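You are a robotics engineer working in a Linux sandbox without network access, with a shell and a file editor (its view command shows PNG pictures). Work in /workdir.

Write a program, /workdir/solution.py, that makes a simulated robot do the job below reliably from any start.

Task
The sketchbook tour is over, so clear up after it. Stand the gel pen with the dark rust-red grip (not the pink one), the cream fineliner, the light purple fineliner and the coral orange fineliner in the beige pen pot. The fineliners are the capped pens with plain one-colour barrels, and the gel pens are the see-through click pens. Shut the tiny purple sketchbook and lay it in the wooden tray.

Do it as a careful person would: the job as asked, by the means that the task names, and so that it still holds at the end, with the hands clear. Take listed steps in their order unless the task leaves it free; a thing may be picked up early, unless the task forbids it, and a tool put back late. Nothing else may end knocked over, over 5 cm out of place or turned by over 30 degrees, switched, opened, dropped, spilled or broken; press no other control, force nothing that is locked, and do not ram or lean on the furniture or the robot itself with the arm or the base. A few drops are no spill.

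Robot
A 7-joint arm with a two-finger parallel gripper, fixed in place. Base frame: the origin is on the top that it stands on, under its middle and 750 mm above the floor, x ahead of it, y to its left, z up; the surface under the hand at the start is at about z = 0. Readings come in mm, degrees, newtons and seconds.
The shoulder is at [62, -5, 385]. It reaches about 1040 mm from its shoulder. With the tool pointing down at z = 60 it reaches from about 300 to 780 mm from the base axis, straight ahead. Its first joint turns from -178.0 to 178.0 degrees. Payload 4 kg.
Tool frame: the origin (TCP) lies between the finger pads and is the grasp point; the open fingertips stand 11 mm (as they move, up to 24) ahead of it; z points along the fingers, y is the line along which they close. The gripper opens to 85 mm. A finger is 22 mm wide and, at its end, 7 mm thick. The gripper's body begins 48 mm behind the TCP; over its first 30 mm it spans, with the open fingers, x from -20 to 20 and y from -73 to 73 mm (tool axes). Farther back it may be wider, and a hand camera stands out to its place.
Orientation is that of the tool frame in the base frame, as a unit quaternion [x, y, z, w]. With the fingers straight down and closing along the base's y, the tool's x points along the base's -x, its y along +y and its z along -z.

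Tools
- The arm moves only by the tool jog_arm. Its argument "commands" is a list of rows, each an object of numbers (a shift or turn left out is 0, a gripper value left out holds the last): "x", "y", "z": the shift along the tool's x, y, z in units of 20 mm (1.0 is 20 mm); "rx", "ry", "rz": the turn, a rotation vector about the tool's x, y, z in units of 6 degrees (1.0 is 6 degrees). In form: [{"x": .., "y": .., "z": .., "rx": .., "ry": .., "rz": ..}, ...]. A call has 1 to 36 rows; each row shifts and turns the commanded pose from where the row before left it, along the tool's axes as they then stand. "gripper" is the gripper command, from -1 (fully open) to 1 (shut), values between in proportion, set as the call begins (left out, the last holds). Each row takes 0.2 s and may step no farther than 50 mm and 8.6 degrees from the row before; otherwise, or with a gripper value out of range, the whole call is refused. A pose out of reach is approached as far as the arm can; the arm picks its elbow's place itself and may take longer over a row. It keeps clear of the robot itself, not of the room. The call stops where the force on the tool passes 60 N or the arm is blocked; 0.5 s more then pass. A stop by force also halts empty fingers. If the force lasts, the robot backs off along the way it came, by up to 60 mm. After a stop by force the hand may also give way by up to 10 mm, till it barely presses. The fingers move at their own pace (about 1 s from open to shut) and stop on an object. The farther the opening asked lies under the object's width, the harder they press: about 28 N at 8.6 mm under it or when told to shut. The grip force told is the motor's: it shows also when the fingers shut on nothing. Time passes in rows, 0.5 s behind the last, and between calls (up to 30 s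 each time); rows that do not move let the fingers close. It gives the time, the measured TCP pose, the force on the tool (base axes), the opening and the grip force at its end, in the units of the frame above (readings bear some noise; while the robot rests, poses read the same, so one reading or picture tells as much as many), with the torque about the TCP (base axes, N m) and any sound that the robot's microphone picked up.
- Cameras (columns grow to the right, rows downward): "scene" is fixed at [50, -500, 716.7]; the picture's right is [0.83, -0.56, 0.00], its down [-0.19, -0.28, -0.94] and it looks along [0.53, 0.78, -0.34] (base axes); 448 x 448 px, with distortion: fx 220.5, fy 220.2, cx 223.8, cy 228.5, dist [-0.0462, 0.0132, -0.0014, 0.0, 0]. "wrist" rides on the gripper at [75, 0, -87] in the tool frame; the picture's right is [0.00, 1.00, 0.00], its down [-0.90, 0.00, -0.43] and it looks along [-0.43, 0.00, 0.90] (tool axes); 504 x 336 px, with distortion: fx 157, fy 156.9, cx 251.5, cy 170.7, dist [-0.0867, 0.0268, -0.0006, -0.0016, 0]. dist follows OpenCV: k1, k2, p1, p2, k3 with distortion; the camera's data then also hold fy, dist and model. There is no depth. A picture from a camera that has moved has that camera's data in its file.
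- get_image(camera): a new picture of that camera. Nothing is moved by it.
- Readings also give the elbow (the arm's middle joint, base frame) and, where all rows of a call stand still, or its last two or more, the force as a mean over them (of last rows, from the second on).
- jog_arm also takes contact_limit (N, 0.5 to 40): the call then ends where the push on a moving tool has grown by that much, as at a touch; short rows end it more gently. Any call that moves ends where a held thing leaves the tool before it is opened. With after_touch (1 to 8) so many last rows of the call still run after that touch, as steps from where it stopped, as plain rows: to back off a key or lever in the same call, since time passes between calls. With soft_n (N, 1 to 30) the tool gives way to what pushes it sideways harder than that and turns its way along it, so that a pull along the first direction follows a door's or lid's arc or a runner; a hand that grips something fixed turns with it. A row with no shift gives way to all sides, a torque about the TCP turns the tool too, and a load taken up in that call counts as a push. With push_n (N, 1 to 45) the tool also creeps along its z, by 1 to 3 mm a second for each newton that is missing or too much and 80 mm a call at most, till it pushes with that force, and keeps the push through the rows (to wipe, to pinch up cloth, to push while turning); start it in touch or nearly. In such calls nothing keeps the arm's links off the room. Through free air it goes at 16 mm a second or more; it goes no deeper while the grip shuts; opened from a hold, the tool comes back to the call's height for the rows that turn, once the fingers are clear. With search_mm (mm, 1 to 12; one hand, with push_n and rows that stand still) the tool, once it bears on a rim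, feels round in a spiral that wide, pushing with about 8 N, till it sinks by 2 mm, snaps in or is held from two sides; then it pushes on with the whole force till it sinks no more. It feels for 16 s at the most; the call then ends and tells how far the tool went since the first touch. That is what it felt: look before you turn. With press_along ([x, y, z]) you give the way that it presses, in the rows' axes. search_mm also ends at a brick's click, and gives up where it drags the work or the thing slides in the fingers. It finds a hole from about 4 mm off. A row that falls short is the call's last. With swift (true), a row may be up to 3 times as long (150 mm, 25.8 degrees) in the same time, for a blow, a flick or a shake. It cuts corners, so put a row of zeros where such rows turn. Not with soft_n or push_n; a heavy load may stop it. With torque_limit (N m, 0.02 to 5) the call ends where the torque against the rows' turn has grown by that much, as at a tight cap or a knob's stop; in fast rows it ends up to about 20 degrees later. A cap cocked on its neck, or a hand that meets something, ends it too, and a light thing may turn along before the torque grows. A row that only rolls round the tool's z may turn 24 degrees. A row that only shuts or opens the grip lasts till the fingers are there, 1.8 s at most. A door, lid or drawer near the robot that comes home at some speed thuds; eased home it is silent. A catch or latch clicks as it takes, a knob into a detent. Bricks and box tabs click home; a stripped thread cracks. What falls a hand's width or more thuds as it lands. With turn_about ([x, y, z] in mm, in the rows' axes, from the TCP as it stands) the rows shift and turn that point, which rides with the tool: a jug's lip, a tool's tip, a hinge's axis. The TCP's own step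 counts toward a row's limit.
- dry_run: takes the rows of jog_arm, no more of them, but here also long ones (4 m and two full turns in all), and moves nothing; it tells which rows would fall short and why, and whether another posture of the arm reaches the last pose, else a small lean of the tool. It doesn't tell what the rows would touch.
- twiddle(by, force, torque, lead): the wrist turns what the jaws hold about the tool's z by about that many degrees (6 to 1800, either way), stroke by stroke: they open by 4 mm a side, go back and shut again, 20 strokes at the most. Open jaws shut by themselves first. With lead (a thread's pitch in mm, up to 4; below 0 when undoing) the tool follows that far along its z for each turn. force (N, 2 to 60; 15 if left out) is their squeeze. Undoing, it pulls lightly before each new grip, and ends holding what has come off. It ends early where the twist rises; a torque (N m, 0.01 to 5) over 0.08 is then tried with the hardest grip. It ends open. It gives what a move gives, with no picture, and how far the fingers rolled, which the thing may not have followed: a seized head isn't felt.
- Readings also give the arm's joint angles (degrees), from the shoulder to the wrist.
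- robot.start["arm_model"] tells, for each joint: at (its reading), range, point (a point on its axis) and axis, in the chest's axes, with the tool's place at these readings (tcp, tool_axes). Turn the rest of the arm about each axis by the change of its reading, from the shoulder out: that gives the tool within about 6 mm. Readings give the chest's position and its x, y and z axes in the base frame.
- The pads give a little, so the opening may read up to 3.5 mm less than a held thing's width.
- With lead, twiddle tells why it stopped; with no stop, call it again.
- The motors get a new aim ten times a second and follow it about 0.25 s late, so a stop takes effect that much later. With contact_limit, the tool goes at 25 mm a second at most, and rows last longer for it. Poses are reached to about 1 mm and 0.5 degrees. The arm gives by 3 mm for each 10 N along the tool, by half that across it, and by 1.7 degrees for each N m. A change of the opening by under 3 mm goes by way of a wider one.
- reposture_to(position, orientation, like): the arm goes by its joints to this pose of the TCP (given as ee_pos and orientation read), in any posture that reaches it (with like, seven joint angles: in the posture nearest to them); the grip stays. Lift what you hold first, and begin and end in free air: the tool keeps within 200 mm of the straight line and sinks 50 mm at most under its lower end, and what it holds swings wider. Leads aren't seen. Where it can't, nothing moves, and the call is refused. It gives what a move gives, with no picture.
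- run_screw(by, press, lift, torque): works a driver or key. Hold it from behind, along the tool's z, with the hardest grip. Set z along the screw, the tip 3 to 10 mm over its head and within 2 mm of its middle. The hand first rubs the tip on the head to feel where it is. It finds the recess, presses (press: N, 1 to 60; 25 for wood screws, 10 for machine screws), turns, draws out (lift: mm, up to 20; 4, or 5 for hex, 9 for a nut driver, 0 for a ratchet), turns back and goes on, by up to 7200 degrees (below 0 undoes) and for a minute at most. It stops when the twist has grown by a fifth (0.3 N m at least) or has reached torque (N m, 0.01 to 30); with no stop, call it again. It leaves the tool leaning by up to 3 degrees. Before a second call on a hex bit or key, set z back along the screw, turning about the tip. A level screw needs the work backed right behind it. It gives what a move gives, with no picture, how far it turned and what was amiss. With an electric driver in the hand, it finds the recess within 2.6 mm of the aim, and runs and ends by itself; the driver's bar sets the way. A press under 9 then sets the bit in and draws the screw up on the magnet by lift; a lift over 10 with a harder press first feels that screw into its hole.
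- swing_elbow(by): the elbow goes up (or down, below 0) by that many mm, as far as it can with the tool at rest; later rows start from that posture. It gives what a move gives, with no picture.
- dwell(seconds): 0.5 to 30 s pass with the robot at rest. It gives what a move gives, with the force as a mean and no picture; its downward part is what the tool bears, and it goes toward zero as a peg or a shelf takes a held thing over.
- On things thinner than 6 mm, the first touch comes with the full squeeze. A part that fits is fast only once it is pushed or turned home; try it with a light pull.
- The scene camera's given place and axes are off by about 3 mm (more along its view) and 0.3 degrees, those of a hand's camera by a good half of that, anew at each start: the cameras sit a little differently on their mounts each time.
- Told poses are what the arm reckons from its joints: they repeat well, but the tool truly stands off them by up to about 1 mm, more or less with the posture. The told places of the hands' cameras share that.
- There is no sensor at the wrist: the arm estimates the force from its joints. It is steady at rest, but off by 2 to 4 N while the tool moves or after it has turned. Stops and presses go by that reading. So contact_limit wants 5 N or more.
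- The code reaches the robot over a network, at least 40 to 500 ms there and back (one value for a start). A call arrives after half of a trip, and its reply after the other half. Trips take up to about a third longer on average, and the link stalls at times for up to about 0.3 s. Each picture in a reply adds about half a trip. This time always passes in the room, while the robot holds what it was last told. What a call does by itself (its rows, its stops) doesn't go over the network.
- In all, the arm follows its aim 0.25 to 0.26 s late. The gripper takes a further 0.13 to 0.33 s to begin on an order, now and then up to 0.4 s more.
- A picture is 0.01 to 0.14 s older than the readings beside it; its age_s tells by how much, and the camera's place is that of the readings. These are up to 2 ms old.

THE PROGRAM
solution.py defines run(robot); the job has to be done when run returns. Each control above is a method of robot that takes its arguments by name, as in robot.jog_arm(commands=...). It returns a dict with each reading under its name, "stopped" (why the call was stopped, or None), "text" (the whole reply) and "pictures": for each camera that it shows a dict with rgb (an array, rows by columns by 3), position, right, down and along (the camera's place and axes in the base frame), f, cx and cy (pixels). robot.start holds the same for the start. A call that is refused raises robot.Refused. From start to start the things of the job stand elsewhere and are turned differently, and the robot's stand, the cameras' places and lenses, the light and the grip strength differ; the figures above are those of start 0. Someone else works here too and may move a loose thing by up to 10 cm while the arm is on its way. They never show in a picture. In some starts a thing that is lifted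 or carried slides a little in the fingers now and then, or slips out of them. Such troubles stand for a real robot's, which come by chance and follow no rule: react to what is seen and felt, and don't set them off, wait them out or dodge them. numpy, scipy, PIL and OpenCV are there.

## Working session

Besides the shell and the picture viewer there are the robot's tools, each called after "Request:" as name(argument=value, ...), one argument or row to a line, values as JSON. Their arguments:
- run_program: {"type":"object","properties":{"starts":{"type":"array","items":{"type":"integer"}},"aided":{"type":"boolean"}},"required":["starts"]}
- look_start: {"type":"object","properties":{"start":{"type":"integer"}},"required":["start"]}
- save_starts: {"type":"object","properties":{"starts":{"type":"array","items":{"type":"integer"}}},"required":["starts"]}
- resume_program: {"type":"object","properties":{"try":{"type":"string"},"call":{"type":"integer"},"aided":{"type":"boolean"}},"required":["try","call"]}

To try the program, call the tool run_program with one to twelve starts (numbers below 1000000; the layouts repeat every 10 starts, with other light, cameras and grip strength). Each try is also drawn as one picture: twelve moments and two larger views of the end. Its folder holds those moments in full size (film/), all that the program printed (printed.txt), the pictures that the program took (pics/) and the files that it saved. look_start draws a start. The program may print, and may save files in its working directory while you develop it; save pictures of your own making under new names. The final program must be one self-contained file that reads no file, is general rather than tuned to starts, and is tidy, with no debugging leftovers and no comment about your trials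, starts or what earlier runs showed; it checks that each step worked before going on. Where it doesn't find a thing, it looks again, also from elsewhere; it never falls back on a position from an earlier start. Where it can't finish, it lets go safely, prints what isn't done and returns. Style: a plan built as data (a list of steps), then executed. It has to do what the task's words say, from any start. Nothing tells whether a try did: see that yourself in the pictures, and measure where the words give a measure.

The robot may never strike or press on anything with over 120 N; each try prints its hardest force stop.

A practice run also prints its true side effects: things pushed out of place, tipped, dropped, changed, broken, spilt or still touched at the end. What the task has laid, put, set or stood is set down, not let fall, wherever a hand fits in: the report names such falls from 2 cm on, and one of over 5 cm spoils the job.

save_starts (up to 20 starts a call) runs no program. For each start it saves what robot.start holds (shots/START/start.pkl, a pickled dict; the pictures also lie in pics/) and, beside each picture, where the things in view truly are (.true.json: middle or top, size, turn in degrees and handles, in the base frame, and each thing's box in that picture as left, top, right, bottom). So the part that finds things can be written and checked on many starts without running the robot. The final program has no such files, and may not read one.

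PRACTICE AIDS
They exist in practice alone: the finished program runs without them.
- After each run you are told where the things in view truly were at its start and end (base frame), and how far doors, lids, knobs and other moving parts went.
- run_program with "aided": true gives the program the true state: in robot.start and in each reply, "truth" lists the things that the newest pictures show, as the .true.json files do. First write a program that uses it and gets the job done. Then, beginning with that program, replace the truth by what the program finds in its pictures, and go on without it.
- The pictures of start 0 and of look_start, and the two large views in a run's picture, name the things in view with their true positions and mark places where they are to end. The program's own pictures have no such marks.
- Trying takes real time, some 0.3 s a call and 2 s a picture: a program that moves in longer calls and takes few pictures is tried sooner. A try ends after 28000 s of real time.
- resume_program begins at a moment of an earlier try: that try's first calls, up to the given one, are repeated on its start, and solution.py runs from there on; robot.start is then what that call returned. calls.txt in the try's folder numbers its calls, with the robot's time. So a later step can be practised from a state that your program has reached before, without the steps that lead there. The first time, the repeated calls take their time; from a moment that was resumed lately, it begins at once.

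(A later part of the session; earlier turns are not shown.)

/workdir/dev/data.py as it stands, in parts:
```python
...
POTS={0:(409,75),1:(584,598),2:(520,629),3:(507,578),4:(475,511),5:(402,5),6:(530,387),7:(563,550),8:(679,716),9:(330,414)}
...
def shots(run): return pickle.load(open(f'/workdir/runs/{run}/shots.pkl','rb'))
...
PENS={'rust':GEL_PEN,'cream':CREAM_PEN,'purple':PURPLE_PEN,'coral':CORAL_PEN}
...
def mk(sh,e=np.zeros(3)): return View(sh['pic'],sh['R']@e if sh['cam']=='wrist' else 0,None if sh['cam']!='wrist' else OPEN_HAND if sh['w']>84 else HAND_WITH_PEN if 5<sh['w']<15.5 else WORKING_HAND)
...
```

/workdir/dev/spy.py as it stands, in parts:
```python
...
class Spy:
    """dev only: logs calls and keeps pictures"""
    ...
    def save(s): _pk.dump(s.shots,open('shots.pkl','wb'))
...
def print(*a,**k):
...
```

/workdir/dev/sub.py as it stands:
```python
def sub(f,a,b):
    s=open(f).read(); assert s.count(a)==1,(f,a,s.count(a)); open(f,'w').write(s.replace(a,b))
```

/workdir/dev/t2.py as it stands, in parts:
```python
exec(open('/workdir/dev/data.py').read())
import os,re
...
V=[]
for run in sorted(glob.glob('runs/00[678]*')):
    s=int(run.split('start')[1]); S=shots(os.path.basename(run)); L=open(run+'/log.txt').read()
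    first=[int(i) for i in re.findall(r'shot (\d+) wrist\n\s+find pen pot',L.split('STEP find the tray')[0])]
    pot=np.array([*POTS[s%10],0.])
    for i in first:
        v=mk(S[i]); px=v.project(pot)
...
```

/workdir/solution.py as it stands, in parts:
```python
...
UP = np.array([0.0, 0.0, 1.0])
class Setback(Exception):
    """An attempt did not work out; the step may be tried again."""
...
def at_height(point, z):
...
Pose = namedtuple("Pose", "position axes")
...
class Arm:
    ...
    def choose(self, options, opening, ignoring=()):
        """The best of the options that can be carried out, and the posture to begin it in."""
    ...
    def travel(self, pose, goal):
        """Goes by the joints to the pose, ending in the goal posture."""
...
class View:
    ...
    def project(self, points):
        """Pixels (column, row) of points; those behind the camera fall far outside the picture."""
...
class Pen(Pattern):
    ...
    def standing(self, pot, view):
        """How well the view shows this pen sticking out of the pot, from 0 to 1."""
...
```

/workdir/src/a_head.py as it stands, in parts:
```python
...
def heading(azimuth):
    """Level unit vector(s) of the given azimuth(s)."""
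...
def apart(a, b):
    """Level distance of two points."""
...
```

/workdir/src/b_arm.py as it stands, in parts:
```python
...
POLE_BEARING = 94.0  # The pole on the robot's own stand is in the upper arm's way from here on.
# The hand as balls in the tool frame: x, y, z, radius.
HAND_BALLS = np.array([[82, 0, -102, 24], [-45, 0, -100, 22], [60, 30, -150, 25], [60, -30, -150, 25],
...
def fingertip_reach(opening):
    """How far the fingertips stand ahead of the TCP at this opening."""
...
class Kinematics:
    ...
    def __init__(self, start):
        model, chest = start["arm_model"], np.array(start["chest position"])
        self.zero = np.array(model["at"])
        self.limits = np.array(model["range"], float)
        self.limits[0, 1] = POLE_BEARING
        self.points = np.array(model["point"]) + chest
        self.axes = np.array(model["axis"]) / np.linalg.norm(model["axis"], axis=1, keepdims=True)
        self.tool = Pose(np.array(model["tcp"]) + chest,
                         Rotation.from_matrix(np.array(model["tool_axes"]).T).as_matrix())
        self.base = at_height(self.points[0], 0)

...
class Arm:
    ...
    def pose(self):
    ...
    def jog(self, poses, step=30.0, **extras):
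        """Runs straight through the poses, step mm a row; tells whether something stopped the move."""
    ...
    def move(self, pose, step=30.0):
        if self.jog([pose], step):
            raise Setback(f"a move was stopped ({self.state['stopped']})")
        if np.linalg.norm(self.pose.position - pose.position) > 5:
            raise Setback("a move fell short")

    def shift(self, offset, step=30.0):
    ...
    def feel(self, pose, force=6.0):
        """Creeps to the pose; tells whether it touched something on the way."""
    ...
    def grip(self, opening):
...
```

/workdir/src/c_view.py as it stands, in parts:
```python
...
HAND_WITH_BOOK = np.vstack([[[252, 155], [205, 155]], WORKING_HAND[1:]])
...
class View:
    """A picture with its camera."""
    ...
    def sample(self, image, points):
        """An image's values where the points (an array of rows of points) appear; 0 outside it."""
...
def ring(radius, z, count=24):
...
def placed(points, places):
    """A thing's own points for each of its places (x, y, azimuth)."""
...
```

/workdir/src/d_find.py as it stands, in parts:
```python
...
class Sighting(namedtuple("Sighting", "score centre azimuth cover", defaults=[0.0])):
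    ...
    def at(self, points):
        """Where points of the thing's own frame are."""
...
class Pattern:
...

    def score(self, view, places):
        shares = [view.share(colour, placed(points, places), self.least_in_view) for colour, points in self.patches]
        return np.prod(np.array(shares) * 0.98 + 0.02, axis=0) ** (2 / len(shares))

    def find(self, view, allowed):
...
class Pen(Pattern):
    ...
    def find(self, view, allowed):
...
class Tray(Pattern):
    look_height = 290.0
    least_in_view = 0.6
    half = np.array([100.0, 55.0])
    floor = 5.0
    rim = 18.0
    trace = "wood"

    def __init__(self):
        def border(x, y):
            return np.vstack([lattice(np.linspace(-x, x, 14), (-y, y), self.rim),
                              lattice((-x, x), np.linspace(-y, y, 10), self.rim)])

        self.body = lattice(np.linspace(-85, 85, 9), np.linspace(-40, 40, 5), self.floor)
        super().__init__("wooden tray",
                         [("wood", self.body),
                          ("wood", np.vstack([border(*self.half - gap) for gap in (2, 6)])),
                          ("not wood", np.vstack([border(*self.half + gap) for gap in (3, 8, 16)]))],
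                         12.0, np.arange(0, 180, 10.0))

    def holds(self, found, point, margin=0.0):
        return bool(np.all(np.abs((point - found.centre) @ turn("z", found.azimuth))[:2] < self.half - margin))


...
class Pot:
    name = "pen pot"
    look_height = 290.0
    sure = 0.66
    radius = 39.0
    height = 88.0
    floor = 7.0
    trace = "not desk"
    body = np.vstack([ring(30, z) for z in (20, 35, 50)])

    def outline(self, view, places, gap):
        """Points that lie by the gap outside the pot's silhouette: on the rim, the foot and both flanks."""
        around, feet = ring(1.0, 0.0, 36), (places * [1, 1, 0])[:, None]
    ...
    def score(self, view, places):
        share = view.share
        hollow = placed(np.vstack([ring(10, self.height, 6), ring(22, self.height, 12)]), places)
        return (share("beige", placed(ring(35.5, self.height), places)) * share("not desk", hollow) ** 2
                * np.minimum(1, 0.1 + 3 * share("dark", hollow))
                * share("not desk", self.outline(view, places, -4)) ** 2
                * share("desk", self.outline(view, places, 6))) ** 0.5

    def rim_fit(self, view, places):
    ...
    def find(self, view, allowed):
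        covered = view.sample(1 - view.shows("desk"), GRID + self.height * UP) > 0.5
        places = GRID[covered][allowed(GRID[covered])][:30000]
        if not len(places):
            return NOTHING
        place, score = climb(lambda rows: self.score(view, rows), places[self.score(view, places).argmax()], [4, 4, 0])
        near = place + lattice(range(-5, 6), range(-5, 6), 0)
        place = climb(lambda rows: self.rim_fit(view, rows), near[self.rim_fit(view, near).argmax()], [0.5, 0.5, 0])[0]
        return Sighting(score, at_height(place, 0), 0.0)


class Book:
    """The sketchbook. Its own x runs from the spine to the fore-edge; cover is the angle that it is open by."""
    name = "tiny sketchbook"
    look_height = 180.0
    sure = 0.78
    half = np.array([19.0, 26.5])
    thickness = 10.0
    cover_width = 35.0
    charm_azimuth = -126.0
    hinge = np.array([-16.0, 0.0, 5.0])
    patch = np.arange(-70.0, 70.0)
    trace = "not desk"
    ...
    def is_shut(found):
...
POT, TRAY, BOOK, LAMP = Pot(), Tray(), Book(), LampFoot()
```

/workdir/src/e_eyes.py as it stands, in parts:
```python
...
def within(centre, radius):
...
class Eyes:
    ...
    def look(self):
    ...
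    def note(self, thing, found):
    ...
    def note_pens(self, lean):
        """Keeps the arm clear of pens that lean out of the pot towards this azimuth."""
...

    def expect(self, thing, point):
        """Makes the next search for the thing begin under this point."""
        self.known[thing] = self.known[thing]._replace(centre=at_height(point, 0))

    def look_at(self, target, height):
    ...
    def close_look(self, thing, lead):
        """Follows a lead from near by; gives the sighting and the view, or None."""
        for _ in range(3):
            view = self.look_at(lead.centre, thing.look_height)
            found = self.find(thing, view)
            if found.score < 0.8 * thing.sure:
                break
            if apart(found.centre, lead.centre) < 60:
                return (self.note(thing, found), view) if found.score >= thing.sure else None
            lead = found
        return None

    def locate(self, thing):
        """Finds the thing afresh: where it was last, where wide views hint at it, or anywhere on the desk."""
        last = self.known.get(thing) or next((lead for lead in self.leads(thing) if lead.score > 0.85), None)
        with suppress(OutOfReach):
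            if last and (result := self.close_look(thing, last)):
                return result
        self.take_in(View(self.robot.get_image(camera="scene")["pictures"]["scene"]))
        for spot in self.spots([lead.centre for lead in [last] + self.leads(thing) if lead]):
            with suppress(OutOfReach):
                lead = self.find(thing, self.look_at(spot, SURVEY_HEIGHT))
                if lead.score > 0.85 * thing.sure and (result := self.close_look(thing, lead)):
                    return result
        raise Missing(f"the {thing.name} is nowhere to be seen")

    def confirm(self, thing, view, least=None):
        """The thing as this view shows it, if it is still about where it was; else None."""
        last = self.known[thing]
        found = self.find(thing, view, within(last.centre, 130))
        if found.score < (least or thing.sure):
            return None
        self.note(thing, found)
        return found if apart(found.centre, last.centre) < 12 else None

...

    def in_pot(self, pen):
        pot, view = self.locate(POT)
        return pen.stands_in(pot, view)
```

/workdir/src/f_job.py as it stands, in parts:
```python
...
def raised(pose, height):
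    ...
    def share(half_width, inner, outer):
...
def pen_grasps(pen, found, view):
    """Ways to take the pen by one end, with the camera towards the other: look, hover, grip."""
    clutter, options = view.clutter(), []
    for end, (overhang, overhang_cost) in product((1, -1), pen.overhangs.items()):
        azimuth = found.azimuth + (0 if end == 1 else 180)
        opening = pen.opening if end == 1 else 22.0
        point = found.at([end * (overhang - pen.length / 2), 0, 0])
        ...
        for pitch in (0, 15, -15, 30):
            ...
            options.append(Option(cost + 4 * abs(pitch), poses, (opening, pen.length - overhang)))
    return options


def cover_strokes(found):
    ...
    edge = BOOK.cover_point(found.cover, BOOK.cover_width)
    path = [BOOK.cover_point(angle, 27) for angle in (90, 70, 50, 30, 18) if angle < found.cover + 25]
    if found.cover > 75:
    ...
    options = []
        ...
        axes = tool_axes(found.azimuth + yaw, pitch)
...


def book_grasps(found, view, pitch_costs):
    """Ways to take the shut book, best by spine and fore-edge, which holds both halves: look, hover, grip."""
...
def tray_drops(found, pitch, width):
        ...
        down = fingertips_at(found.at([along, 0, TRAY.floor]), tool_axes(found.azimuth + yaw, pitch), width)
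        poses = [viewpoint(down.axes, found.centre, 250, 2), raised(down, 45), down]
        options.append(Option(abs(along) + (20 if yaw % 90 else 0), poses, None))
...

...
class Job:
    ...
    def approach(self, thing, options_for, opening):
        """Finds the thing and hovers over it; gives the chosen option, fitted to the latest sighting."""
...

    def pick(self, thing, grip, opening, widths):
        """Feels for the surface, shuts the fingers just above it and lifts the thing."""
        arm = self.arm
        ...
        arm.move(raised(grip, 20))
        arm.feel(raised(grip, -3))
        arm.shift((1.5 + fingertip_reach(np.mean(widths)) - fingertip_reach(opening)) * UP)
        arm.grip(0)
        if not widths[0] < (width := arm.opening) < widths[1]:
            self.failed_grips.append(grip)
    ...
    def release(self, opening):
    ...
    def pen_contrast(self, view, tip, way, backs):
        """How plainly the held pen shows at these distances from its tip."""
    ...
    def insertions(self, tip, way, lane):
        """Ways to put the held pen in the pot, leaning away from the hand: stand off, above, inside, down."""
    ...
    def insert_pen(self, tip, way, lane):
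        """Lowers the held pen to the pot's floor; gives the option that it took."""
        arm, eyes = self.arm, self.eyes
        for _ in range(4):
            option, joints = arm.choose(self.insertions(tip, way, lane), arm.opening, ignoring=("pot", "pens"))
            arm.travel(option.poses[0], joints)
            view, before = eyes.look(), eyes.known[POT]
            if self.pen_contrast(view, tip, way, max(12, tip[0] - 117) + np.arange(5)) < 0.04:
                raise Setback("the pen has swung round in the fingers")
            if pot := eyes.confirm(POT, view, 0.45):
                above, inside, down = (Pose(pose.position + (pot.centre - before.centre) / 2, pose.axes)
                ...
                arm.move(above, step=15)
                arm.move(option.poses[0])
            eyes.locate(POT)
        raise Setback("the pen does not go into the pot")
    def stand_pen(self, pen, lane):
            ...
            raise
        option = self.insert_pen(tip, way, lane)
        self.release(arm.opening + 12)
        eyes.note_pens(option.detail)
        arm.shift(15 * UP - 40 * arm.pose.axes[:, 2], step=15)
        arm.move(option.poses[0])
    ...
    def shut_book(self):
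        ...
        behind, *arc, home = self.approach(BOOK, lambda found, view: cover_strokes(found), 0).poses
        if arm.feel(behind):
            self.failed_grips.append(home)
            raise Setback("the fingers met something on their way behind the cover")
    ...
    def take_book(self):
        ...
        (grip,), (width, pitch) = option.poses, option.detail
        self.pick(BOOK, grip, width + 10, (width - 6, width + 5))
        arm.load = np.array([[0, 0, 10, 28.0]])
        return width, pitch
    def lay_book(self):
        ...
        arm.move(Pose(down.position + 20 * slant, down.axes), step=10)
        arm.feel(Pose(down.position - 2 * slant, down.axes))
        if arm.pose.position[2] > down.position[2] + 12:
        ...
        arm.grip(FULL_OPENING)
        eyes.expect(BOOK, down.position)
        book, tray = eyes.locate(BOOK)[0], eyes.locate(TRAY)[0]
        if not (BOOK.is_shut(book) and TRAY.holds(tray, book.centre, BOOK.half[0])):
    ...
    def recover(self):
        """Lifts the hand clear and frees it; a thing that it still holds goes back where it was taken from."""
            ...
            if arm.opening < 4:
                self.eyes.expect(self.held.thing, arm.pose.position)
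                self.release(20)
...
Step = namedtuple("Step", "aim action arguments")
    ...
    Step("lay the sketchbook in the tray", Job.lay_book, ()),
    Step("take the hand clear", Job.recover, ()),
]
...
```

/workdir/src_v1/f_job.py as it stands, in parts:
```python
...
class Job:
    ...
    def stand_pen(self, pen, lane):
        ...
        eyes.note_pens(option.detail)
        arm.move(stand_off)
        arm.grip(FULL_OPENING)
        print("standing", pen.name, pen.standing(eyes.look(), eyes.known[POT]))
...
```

```bash
cd /workdir; python - <<'E'
exec(open('dev/sub.py').read())
f='src/d_find.py'
sub(f,'''        return (share("beige", placed(ring(35.5, self.height), places)) * share("not desk", hollow) ** 2
                * np.minimum(1, 0.1 + 3 * share("dark", hollow))
                * share("not desk", self.outline(view, places, -4)) ** 2
                * share("desk", self.outline(view, places, 6))) ** 0.5
''','''        rim = share("beige", placed(ring(35.5, self.height), places))
        shade = np.minimum(1, 0.1 + 3 * share("dark", hollow))
        wall = np.minimum(1, share("not desk", self.outline(view, places, -4)) / 0.75)  # Its foot mirrors the desk.
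        return np.sqrt(rim * shade) * share("not desk", hollow) * wall * share("desk", self.outline(view, places, 6))
''')
sub(f,'    sure = 0.66\n','    sure = 0.64\n')
sub(f,'''    look_height = 290.0
    sure = 0.64''','''    look_height = 300.0
    sure = 0.64''')
f='src/b_arm.py'
sub(f,'''        self.limits[0, 1] = POLE_BEARING
''','''        self.limits[0, 1], self.limits[3, 0] = POLE_BEARING, STRAIGHTEST_ELBOW
''')
sub(f,'''# The hand as balls''','''STRAIGHTEST_ELBOW = 16.0
# The hand as balls''')
E
cat > dev/t3.py <<'E'
exec(open('/workdir/dev/data.py').read())
import os,re
R=[];q=[]
for run in sorted(glob.glob('runs/00[678]*')):
    s=int(run.split('start')[1]); S=shots(os.path.basename(run)); L=open(run+'/log.txt').read(); pot=np.array([*POTS[s%10],0.])
    for i in re.findall(r'shot (\d+) wrist\n(?:.*pen_contrast.*\n)?\s+find pen pot',L):
        sh=S[int(i)]
        if 5<sh['w']<16:
            r=POT.find(mk(sh),within(pot,130)); R.append((r.score,apart(r.centre,pot),s))
    q.append((s,min(int(m.split()[3]) for m in re.findall(r' q \[(.*?)\]',L))))
R=np.array(R); print(R[np.argsort(R[:,0])[:5]].T,R[np.argsort(-R[:,1])[:5]].T,q)
v=View(shots('008_start19')[38]['pic'],0,HAND_WITH_BOOK)
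P=np.array([161,288,15.])+np.arange(-40,41,5)[:,None]*heading(15); print(TRAY.score(v,P))
for c,p in TRAY.patches: print(v.share(c,placed(p,P),.6), v.sample(v.seen,placed(p,P)).mean(1)[8])
E
python dev/t3.py
```

```text
[[ 0.32  0.35  0.35  0.35  0.39]
 [25.79  2.16 12.99 13.4   6.38]
 [19.   19.   19.   19.   12.  ]] [[ 0.32  0.35  0.35  0.97  1.  ]
 [25.79 13.4  12.99  8.11  7.83]
 [19.   19.   19.   30.   30.  ]] [(12, 23), (13, 22), (16, 24), (20, 16), (14, 22), (17, 19), (18, 22), (19, 25), (21, 22), (25, 19), (27, 22), (28, 21), (17, 24), (18, 22), (19, 23), (25, 13), (28, 24), (30, 21)]
[0.8  0.8  0.81 0.83 0.81 0.8  0.8  0.72 0.8  0.83 0.84 0.84 0.8  0.8  0.8  0.79 0.79]
[1. 1. 1. 1. 1. 1. 1. 1. 1. 1. 1. 1. 1. 1. 1. 1. 1.] 1.0
[0.97 0.98 0.98 0.97 0.98 0.97 0.97 0.81 0.97 0.97 0.98 0.99 0.98 0.98 0.99 0.98 0.98] 0.74153644
[0.73 0.73 0.74 0.78 0.74 0.73 0.73 0.74 0.73 0.77 0.78 0.77 0.73 0.72 0.72 0.71 0.71] 0.46137154
```

```bash
cd /workdir; python - <<'E'
exec(open('dev/sub.py').read())
f='src/d_find.py'
sub(f,'''        return np.sqrt(rim * shade) * share("not desk", hollow) * wall * share("desk", self.outline(view, places, 6))
''','''        return np.sqrt(rim * shade) * share("not desk", hollow) * wall * self.stands_free(view, places)
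''')
sub(f,'''    def score(self, view, places):
        share = view.share
''','''    def stands_free(self, view, places):
        return np.sqrt(view.share("desk", self.outline(view, places, 6)))

    def score(self, view, places):
        share = view.share
''')
sub(f,'''        near = place + lattice''','''        score *= self.stands_free(view, place[None])[0]
        near = place + lattice''')
f='src/b_arm.py'
sub(f,'STRAIGHTEST_ELBOW = 16.0','STRAIGHTEST_ELBOW = 8.0')
sub(f,'''        if self.jog([pose], step):
            raise Setback(f"a move was stopped ({self.state['stopped']})")
        if np.linalg.norm(self.pose.position - pose.position) > 5:
            raise Setback("a move fell short")
''','''        for _ in range(3):
            if self.jog([pose], step):
                raise Setback(f"a move was stopped ({self.state['stopped']})")
            if np.linalg.norm(self.pose.position - pose.position) < 5:
                return
        raise Setback("a move fell short")
''')
f='src/f_job.py'
sub(f,'eyes.confirm(POT, view, 0.45)','eyes.confirm(POT, view, 0.25)')
sub(f,'found.centre, 250, 2)','found.centre, 300)')
sub(f,'if angle < found.cover + 25]','if angle < max(found.cover, 30) + 25]')
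sub(f,'''        if arm.feel(behind):
''','''        if arm.feel(behind) and not BOOK.is_shut(self.eyes.known[BOOK]):
''')
sub(f,'''    Step("take the hand''','''    Step("press its cover home", Job.shut_book, ()),
    Step("take the hand''')
sub(f,'arm.feel(raised(grip, -3))','arm.feel(raised(grip, -8))')
sub(f,'down.position - 2 * slant','down.position - 4 * slant')
sub('src/e_eyes.py','''            view = self.look_at(lead.centre, thing.look_height)
''','''            view = self.look_at(lead.at(thing.body.mean(axis=0)), thing.look_height)
''')
sub('src/d_find.py','''    look_height = 300.0
    sure = 0.64''','''    look_height = 265.0
    sure = 0.64''')
sub('src/d_find.py','look_height = 180.0','look_height = 175.0')
E
python dev/t3.py | head -5 | cut -c1-100
cat > dev/exp2.py <<'E'
def run(robot):
    global SPY
    st=dict(robot.jog_arm(commands=[{}]))
    st['pictures']={c:robot.get_image(camera=c)['pictures'][c] for c in('scene','wrist')}
    st['arm_model']=robot.start.get('arm_model',MODEL)
    class R:
        start=st
        def __getattr__(s,n): return getattr(robot,n)
    SPY=Spy(R()); job=Job(SPY); arm,eyes=job.arm,job.eyes
    def cover():
        r=robot.get_image(camera='wrist'); c=[t for t in r['truth'] if t['name']=='tiny sketchbook cover']
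        return f"{c[0]['now']:.0f}deg z{(arm.pose.axes.T@(np.array(c[0]['centre'])-arm.pose.position))[2]:.0f} w{arm.opening}" if c else '-'
    eyes.locate(POT); eyes.note_pens(0); eyes.locate(BOOK)
    for cross,clear,under in VARIANTS:
        out=[cross,clear,under]
        try:
            job.shut_book()
            o=job.approach(BOOK,lambda f,v:[o for o in book_grasps(f,v,{0:0}) if (o.detail[0]<45)==cross],48 if cross else 63)
            (g,),(w,_)=o.poses,o.detail
            arm.move(raised(g,20)); arm.feel(raised(g,-8)); out.append(arm.pose.position[2])
            arm.shift((clear+fingertip_reach(w-1)-fingertip_reach(w+10))*UP); arm.grip(max(0,w-under)); p=arm.pose
            out+=[p.position[2],arm.state['wrist_force'][2],cover()]
            arm.shift(15*UP,8); arm.shift(25*UP); out.append(cover())
            for k in range(3): arm.shift([60,0,0]); arm.shift([-60,0,0])
            robot.dwell(seconds=8); arm.shift([0,0,0]); out.append(cover())
            arm.feel(raised(p,-3)); arm.grip(w+10); arm.shift(70*UP); arm.grip(85)
        except Setback as e:
            out.append(str(e)); job.recover()
        print(*out,sep=' | ')
    SPY.save()
E
python - <<'E'
import pickle,glob
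m=pickle.load(open('shots/19/start.pkl','rb'))['arm_model']
V=[(1,c,u) for c in(-1,0.3,1.5,3) for u in(99,4)]*2
open('solution.py','w').write(''.join(open(f).read() for f in sorted(glob.glob('src/*.py'))+['dev/spy.py'])+f'\nMODEL={m!r}\nVARIANTS={V}\n'+open('dev/exp2.py').read())
E
```

```text
[[ 0.3   0.35  0.35  0.35  0.38]
 [ 1.58  2.16 12.99 13.4   6.38]
 [19.   19.   19.   19.   12.  ]] [[ 0.35  0.35  0.97  0.83  1.  ]
 [13.4  12.99  8.11  7.83  7.16]
 [19.   19.   30.   30.   30.  ]] [(12, 23), (13, 22), (16, 24), (20, 16), (14, 22), (17, 19), (18, 
```

Request:
resume_program(
  try="008_start19",
  call=125,
  aided=true,
)

```text
start 19: the program ran to its end; ended at 1441 s after 680 calls; force stops 0; side effects: none; picture: runs/009_start19/film.png
truly, at the start (base frame, mm): gel pen middle [531.0, 134.0, 6.0], turned -97.0 degrees; pen pot middle [330.0, 414.0, 44.0], turned -157.0 degrees; fineliner pen middle [696.0, 312.0, 5.0], turned -168.0 degrees; fineliner pen middle [674.0, 295.0, 5.0], turned -179.0 degrees; fineliner pen middle [663.0, 332.0, 5.0], turned 0.0 degrees; tiny sketchbook cover middle [560.0, 270.0, 18.0], turned to 115.0 degrees (shut 0.0, open 180.0); tiny sketchbook middle [579.0, 289.0, 3.0], turned -134.0 degrees; wooden display tray middle [161.0, 288.0, 9.0], turned -165.0 degrees; light gel pen middle [521.0, 158.0, 6.0], turned -92.0 degrees; navy gel pen middle [543.0, 173.0, 6.0], turned -89.0 degrees; gel pen middle [521.0, 193.0, 7.0], turned 93.0 degrees; cobalt gel pen middle [546.0, 222.0, 7.0], turned 106.0 degrees; tiny notebook cover middle [438.0, 10.0, 7.0], turned to -0.0 degrees (shut 0.0, open 180.0); fourteenth tiny sketchbook leaf middle [578.0, 289.0, 9.0], turned to -0.0 degrees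 (shut 0.0, open 180.0); fineliner pen middle [635.0, 268.0, 5.0], turned 165.0 degrees; pen cap middle [664.0, 274.0, 6.0], turned 0.0 degrees
truly, at the end (base frame, mm): gel pen middle [326.0, 420.0, 58.0], turned 7.0 degrees; pen pot middle [330.0, 414.0, 44.0], turned -157.0 degrees; fineliner pen middle [312.0, 418.0, 69.0], turned -41.0 degrees; fineliner pen middle [327.0, 436.0, 73.0], turned 26.0 degrees; fineliner pen middle [305.0, 412.0, 75.0], turned 28.0 degrees; tiny sketchbook cover middle [581.0, 290.0, 9.0], turned to -0.0 degrees (shut 0.0, open 180.0); tiny sketchbook middle [582.0, 290.0, 3.0], turned -136.0 degrees; wooden display tray middle [161.0, 288.0, 9.0], turned -165.0 degrees; tiny sketchbook charm middle [586.0, 252.0, 5.0], turned to -0.0 degrees (shut -70.0, open 70.0); fineliner pen middle [634.0, 268.0, 5.0], turned 166.0 degrees; pen cap middle [647.0, 319.0, 6.0], turned 166.0 degrees; cobalt gel pen middle [546.0, 222.0, 7.0], turned 106.0 degrees; gel pen middle [521.0, 193.0, 7.0], turned 93.0 degrees; navy pen button middle [611.0, 176.0, 5.0], slid to -0.0 (shut 0.0, open 6.0); navy gel pen middle [543.0, 173.0, 6.0], turned -89.0 degrees; sky pen button middle [590.0, 157.0, 5.0], slid to -0.0 (shut 0.0, open 6.0)
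truly, parts that move: tiny sketchbook cover turns from 0 (shut) to 180 (open) degrees: 115 at the start, -0 to 115 on the way, -0 at the end; tiny notebook cover turns from 0 (shut) to 180 (open) degrees: -0 at the start, -0 to -0 on the way, -0 at the end; fourteenth tiny sketchbook leaf turns from 0 (shut) to 180 (open) degrees: -0 at the start, -0 to 5.1 on the way, -0 at the end; tiny sketchbook charm turns from -70 (shut) to 70 (open) degrees: -0 at the start, -70 to 8.3 on the way, -0 at the end; navy pen button slides from 0 (shut) to 6 (open) mm: -0 at the start, -0 to -0 on the way, -0 at the end; rust pen button slides from 0 (shut) to 6 (open) mm: -0 at the start, -0 to -0 on the way, -0 at the end; coral pen button slides from 0 (shut) to 6 (open) mm: -0 at the start, -0 to -0 on the way, -0 at the end; cobalt pen button slides from 0 (shut) to 6 (open) mm: -0 at the start, -0 to -0 on the way, -0 at the end
1 | -1 | 99 | 21.1 | 22.8 | 0.6 | 0deg z13 w37.7 | 1deg z13 w37.7 | 2deg z14 w36.9
1 | -1 | 4 | 21.2 | 22.7 | 1.1 | -0deg z13 w37.7 | 0deg z14 w37.7 | 2deg z14 w36.9
1 | 0.3 | 99 | 21.4 | 23.1 | -0.2 | 0deg z13 w37.7 | 1deg z14 w37.7 | 26deg z9 w32.5
1 | 0.3 | 4 | 21.2 | 23.5 | 1.9 | 2deg z12 w37.2 | 1deg z13 w37.2 | 1deg z13 w37.2
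1 | 1.5 | 99 | 21.2 | 24.5 | 0.8 | 0deg z15 w37.2 | 0deg z15 w37.2 | 29deg z10 w32.8
1 | 1.5 | 4 | 21.2 | 24.5 | -0.2 | -0deg z14 w36.9 | -0deg z14 w36.9 | -0deg z15 w36.9
1 | 3 | 99 | 21.2 | 25.8 | 1.2 | -0deg z16 w37.2 | 0deg z16 w37.2 | a move was stopped (stopped in row 1: the held thing left the tool; the commanded pose is now the measured one)
1 | 3 | 4 | 21.2 | 25.2 | -1.1 | -0deg z15 w37.2 | 0deg z16 w37.2 | 9deg z16 w37.2
1 | -1 | 99 | 21.3 | 23.0 | 2.0 | 0deg z13 w37.7 | 1deg z14 w37.7 | 2deg z14 w36.9
1 | -1 | 4 | 21.2 | 22.8 | 3.3 | -0deg z14 w37.7 | 0deg z13 w37.7 | 1deg z14 w36.9
1 | 0.3 | 99 | 21.1 | 23.6 | 0.1 | 0deg z13 w36.9 | 0deg z12 w36.9 | 0deg z13 w36.9
1 | 0.3 | 4 | 21.4 | 23.0 | -1.8 | -0deg z13 w37.7 | 0deg z12 w37.7 | 1deg z14 w36.9
1 | 1.5 | 99 | 21.4 | 24.5 | 1.9 | -0deg z14 w37.2 | -0deg z14 w37.2 | -0deg z15 w37.2
1 | 1.5 | 4 | 21.3 | 24.3 | 0.8 | 2deg z14 w36.9 | 2deg z14 w36.9 | 2deg z14 w36.9
1 | 3 | 99 | 21.3 | 25.1 | 2.4 | 0deg z15 w37.2 | 1deg z14 w37.2 | 7deg z16 w37.2
1 | 3 | 4 | 21.3 | 25.2 | -0.2 | 1deg z15 w36.9 | 1deg z15 w36.9 | 15deg z16 w36.9
```

```bash
cd /workdir; python - <<'E'
exec(open('dev/sub.py').read())
f='src/f_job.py'
sub(f,'''    def pick(self, thing, grip, opening, widths):
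        """Feels for the surface, shuts the fingers just above it and lifts the thing."""''','''    def pick(self, thing, grip, opening, widths, gap=1.5, shut_to=0.0):
        """Feels for the surface, shuts the fingers by the gap above it, checks the width and lifts the thing."""''')
sub(f,'''        arm.shift((1.5 + fingertip_reach(np.mean(widths)) - fingertip_reach(opening)) * UP)
        arm.grip(0)
''','''        arm.shift((gap + fingertip_reach(np.mean(widths)) - fingertip_reach(opening)) * UP)
        arm.grip(shut_to)
''')
sub(f,'''        self.pick(BOOK, grip, width + 10, (width - 6, width + 5))
''','''        # A low and gentle grip catches the back cover and does not lever the front one up.
        self.pick(BOOK, grip, width + 10, (width - 3.5, width + 5), gap=-0.3, shut_to=width - 4.5)
''')
sub(f,'''        for _ in range(4):
            option, joints = arm.choose(self.insertions(tip, way, lane), arm.opening, ignoring=("pot", "pens"))
            arm.travel(option.poses[0], joints)
            view, before = eyes.look(), eyes.known[POT]
''','''        for aside in (lane, lane, lane / 3, -lane / 2):
            option, joints = arm.choose(self.insertions(tip, way, aside), arm.opening, ignoring=("pot", "pens"))
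            stand_off, above, inside, down = option.poses
            arm.travel(stand_off, joints)
            view = eyes.look()
''')
sub(f,'''            if pot := eyes.confirm(POT, view, 0.25):
                above, inside, down = (Pose(pose.position + (pot.centre - before.centre) / 2, pose.axes)
                                       for pose in option.poses[1:])
''','''            if eyes.pot_stays(view):
                eyes.note_pens(option.detail)
''')
sub(f,'''                        return option
''','''                        return stand_off
''')
sub(f,'''                arm.move(option.poses[0])
            eyes.locate(POT)''','''                arm.move(stand_off)
            eyes.locate(POT)''')
sub(f,"gives the option that it took.","gives the pose to draw back to.")
sub(f,'''        option = self.insert_pen(tip, way, lane)
        self.release(arm.opening + 12)
        eyes.note_pens(option.detail)
''','''        stand_off = self.insert_pen(tip, way, lane)
        self.release(arm.opening + 12)
''')
sub(f,'''        arm.move(option.poses[0])
        arm.grip(FULL''','''        arm.move(stand_off)
        arm.grip(FULL''')
sub(f,'''        eyes.expect(BOOK, down.position)
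''','''        eyes.expect(BOOK, down.position, surely=True)
''')
sub(f,'self.eyes.expect(self.held.thing, arm.pose.position)','self.eyes.expect(self.held.thing, arm.pose.position, surely=False)')
f='src/e_eyes.py'
sub(f,'''    def expect(self, thing, point):
        """Makes the next search for the thing begin under this point."""
        self.known[thing] = self.known[thing]._replace(centre=at_height(point, 0))''','''    def expect(self, thing, point, surely):
        """Makes the next search for the thing begin under this point: from near by if sure, else from high up."""
        self.known[thing] = self.known[thing]._replace(score=float(surely), centre=at_height(point, 0))''')
sub(f,'if last and (result','if last and last.score and (result')
sub(f,'''    def confirm(self, thing, view, least=None):''','''    def confirm(self, thing, view):''')
sub(f,'(least or thing.sure)','thing.sure')
sub(f,'''    def in_pot(''','''    def pot_stays(self, view):
        """Whether a view from the side shows the pot in its place."""
        last = self.known[POT]
        found = self.find(POT, view, within(last.centre, 130))
        return found.score > 0.15 and apart(found.centre, last.centre) < 20

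    def in_pot(''')
E
cat > dev/t4.py <<'E'
exec(open('/workdir/dev/data.py').read())
import os,re
R=[]
for run in sorted(glob.glob('runs/00[6789]*')):
    s=int(run.split('start')[1]); S=shots(os.path.basename(run)); L=open(run+'/log.txt').read(); pot=np.array([*POTS[s%10],0.])
    for i in re.findall(r'shot (\d+) wrist\n',L.split('STEP shut')[-1]):
        sh=S[int(i)]; v=mk(sh); px=v.project(pot+60*UP)
        if sh['p'][2]>170 and abs(px[0]-252)<110 and 35<px[1]<150:
            r=POT.find(v,within(pot,130)); R.append((r.score,apart(r.centre,pot),s,*[p.standing(r,v) for p in PENS.values()]))
R=np.array(R); print(len(R)); print(R[np.argsort(R[:,0])][::2].T)
E
python dev/t4.py; cat src/*.py dev/spy.py > solution.py
```

```text
25
[[ 0.73  0.73  0.74  0.74  0.74  0.74  0.74  0.78  0.79  0.8   0.8   0.81  0.86]
 [ 2.13  2.    2.08  1.64  1.88  1.93  1.75  2.07  0.48  0.97  1.64  4.95  2.  ]
 [19.   19.   19.   19.   19.   19.   19.   19.   18.   18.   18.   28.   18.  ]
 [ 1.    1.    1.    1.    1.    1.    1.    1.    1.    1.    1.    1.    1.  ]
 [ 0.61  0.62  0.64  0.61  0.58  0.64  0.58  0.96  0.88  0.59  0.59  0.72  0.56]
 [ 0.98  0.91  0.99  0.99  1.    0.99  0.99  1.    1.    0.9   0.88  0.79  0.23]
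 [ 0.97  1.    0.98  0.97  0.99  0.95  0.96  1.    1.    0.78  0.74  0.89  0.94]]
```

```bash
cd /workdir; python - <<'E'
exec(open('dev/sub.py').read())
f='src/e_eyes.py'
sub(f,'''            if found.score < 0.8 * thing.sure:
                break
            if apart(found.centre, lead.centre) < 60:
                return (self.note(thing, found), view) if found.score >= thing.sure else None
''','''            pens_hide_it = thing is POT and self.lean is not None and apart(found.centre, self.known[POT].centre) < 130
            sure = thing.sure * (0.7 if pens_hide_it else 1.0)
            if found.score < 0.8 * sure:
                break
            if apart(found.centre, lead.centre) < 60:
                return (self.note(thing, found), view) if found.score >= sure else None
''')
E
cat src/*.py dev/spy.py > solution.py; python -c "import ast;ast.parse(open('solution.py').read())"
```

```text
(no output)
```

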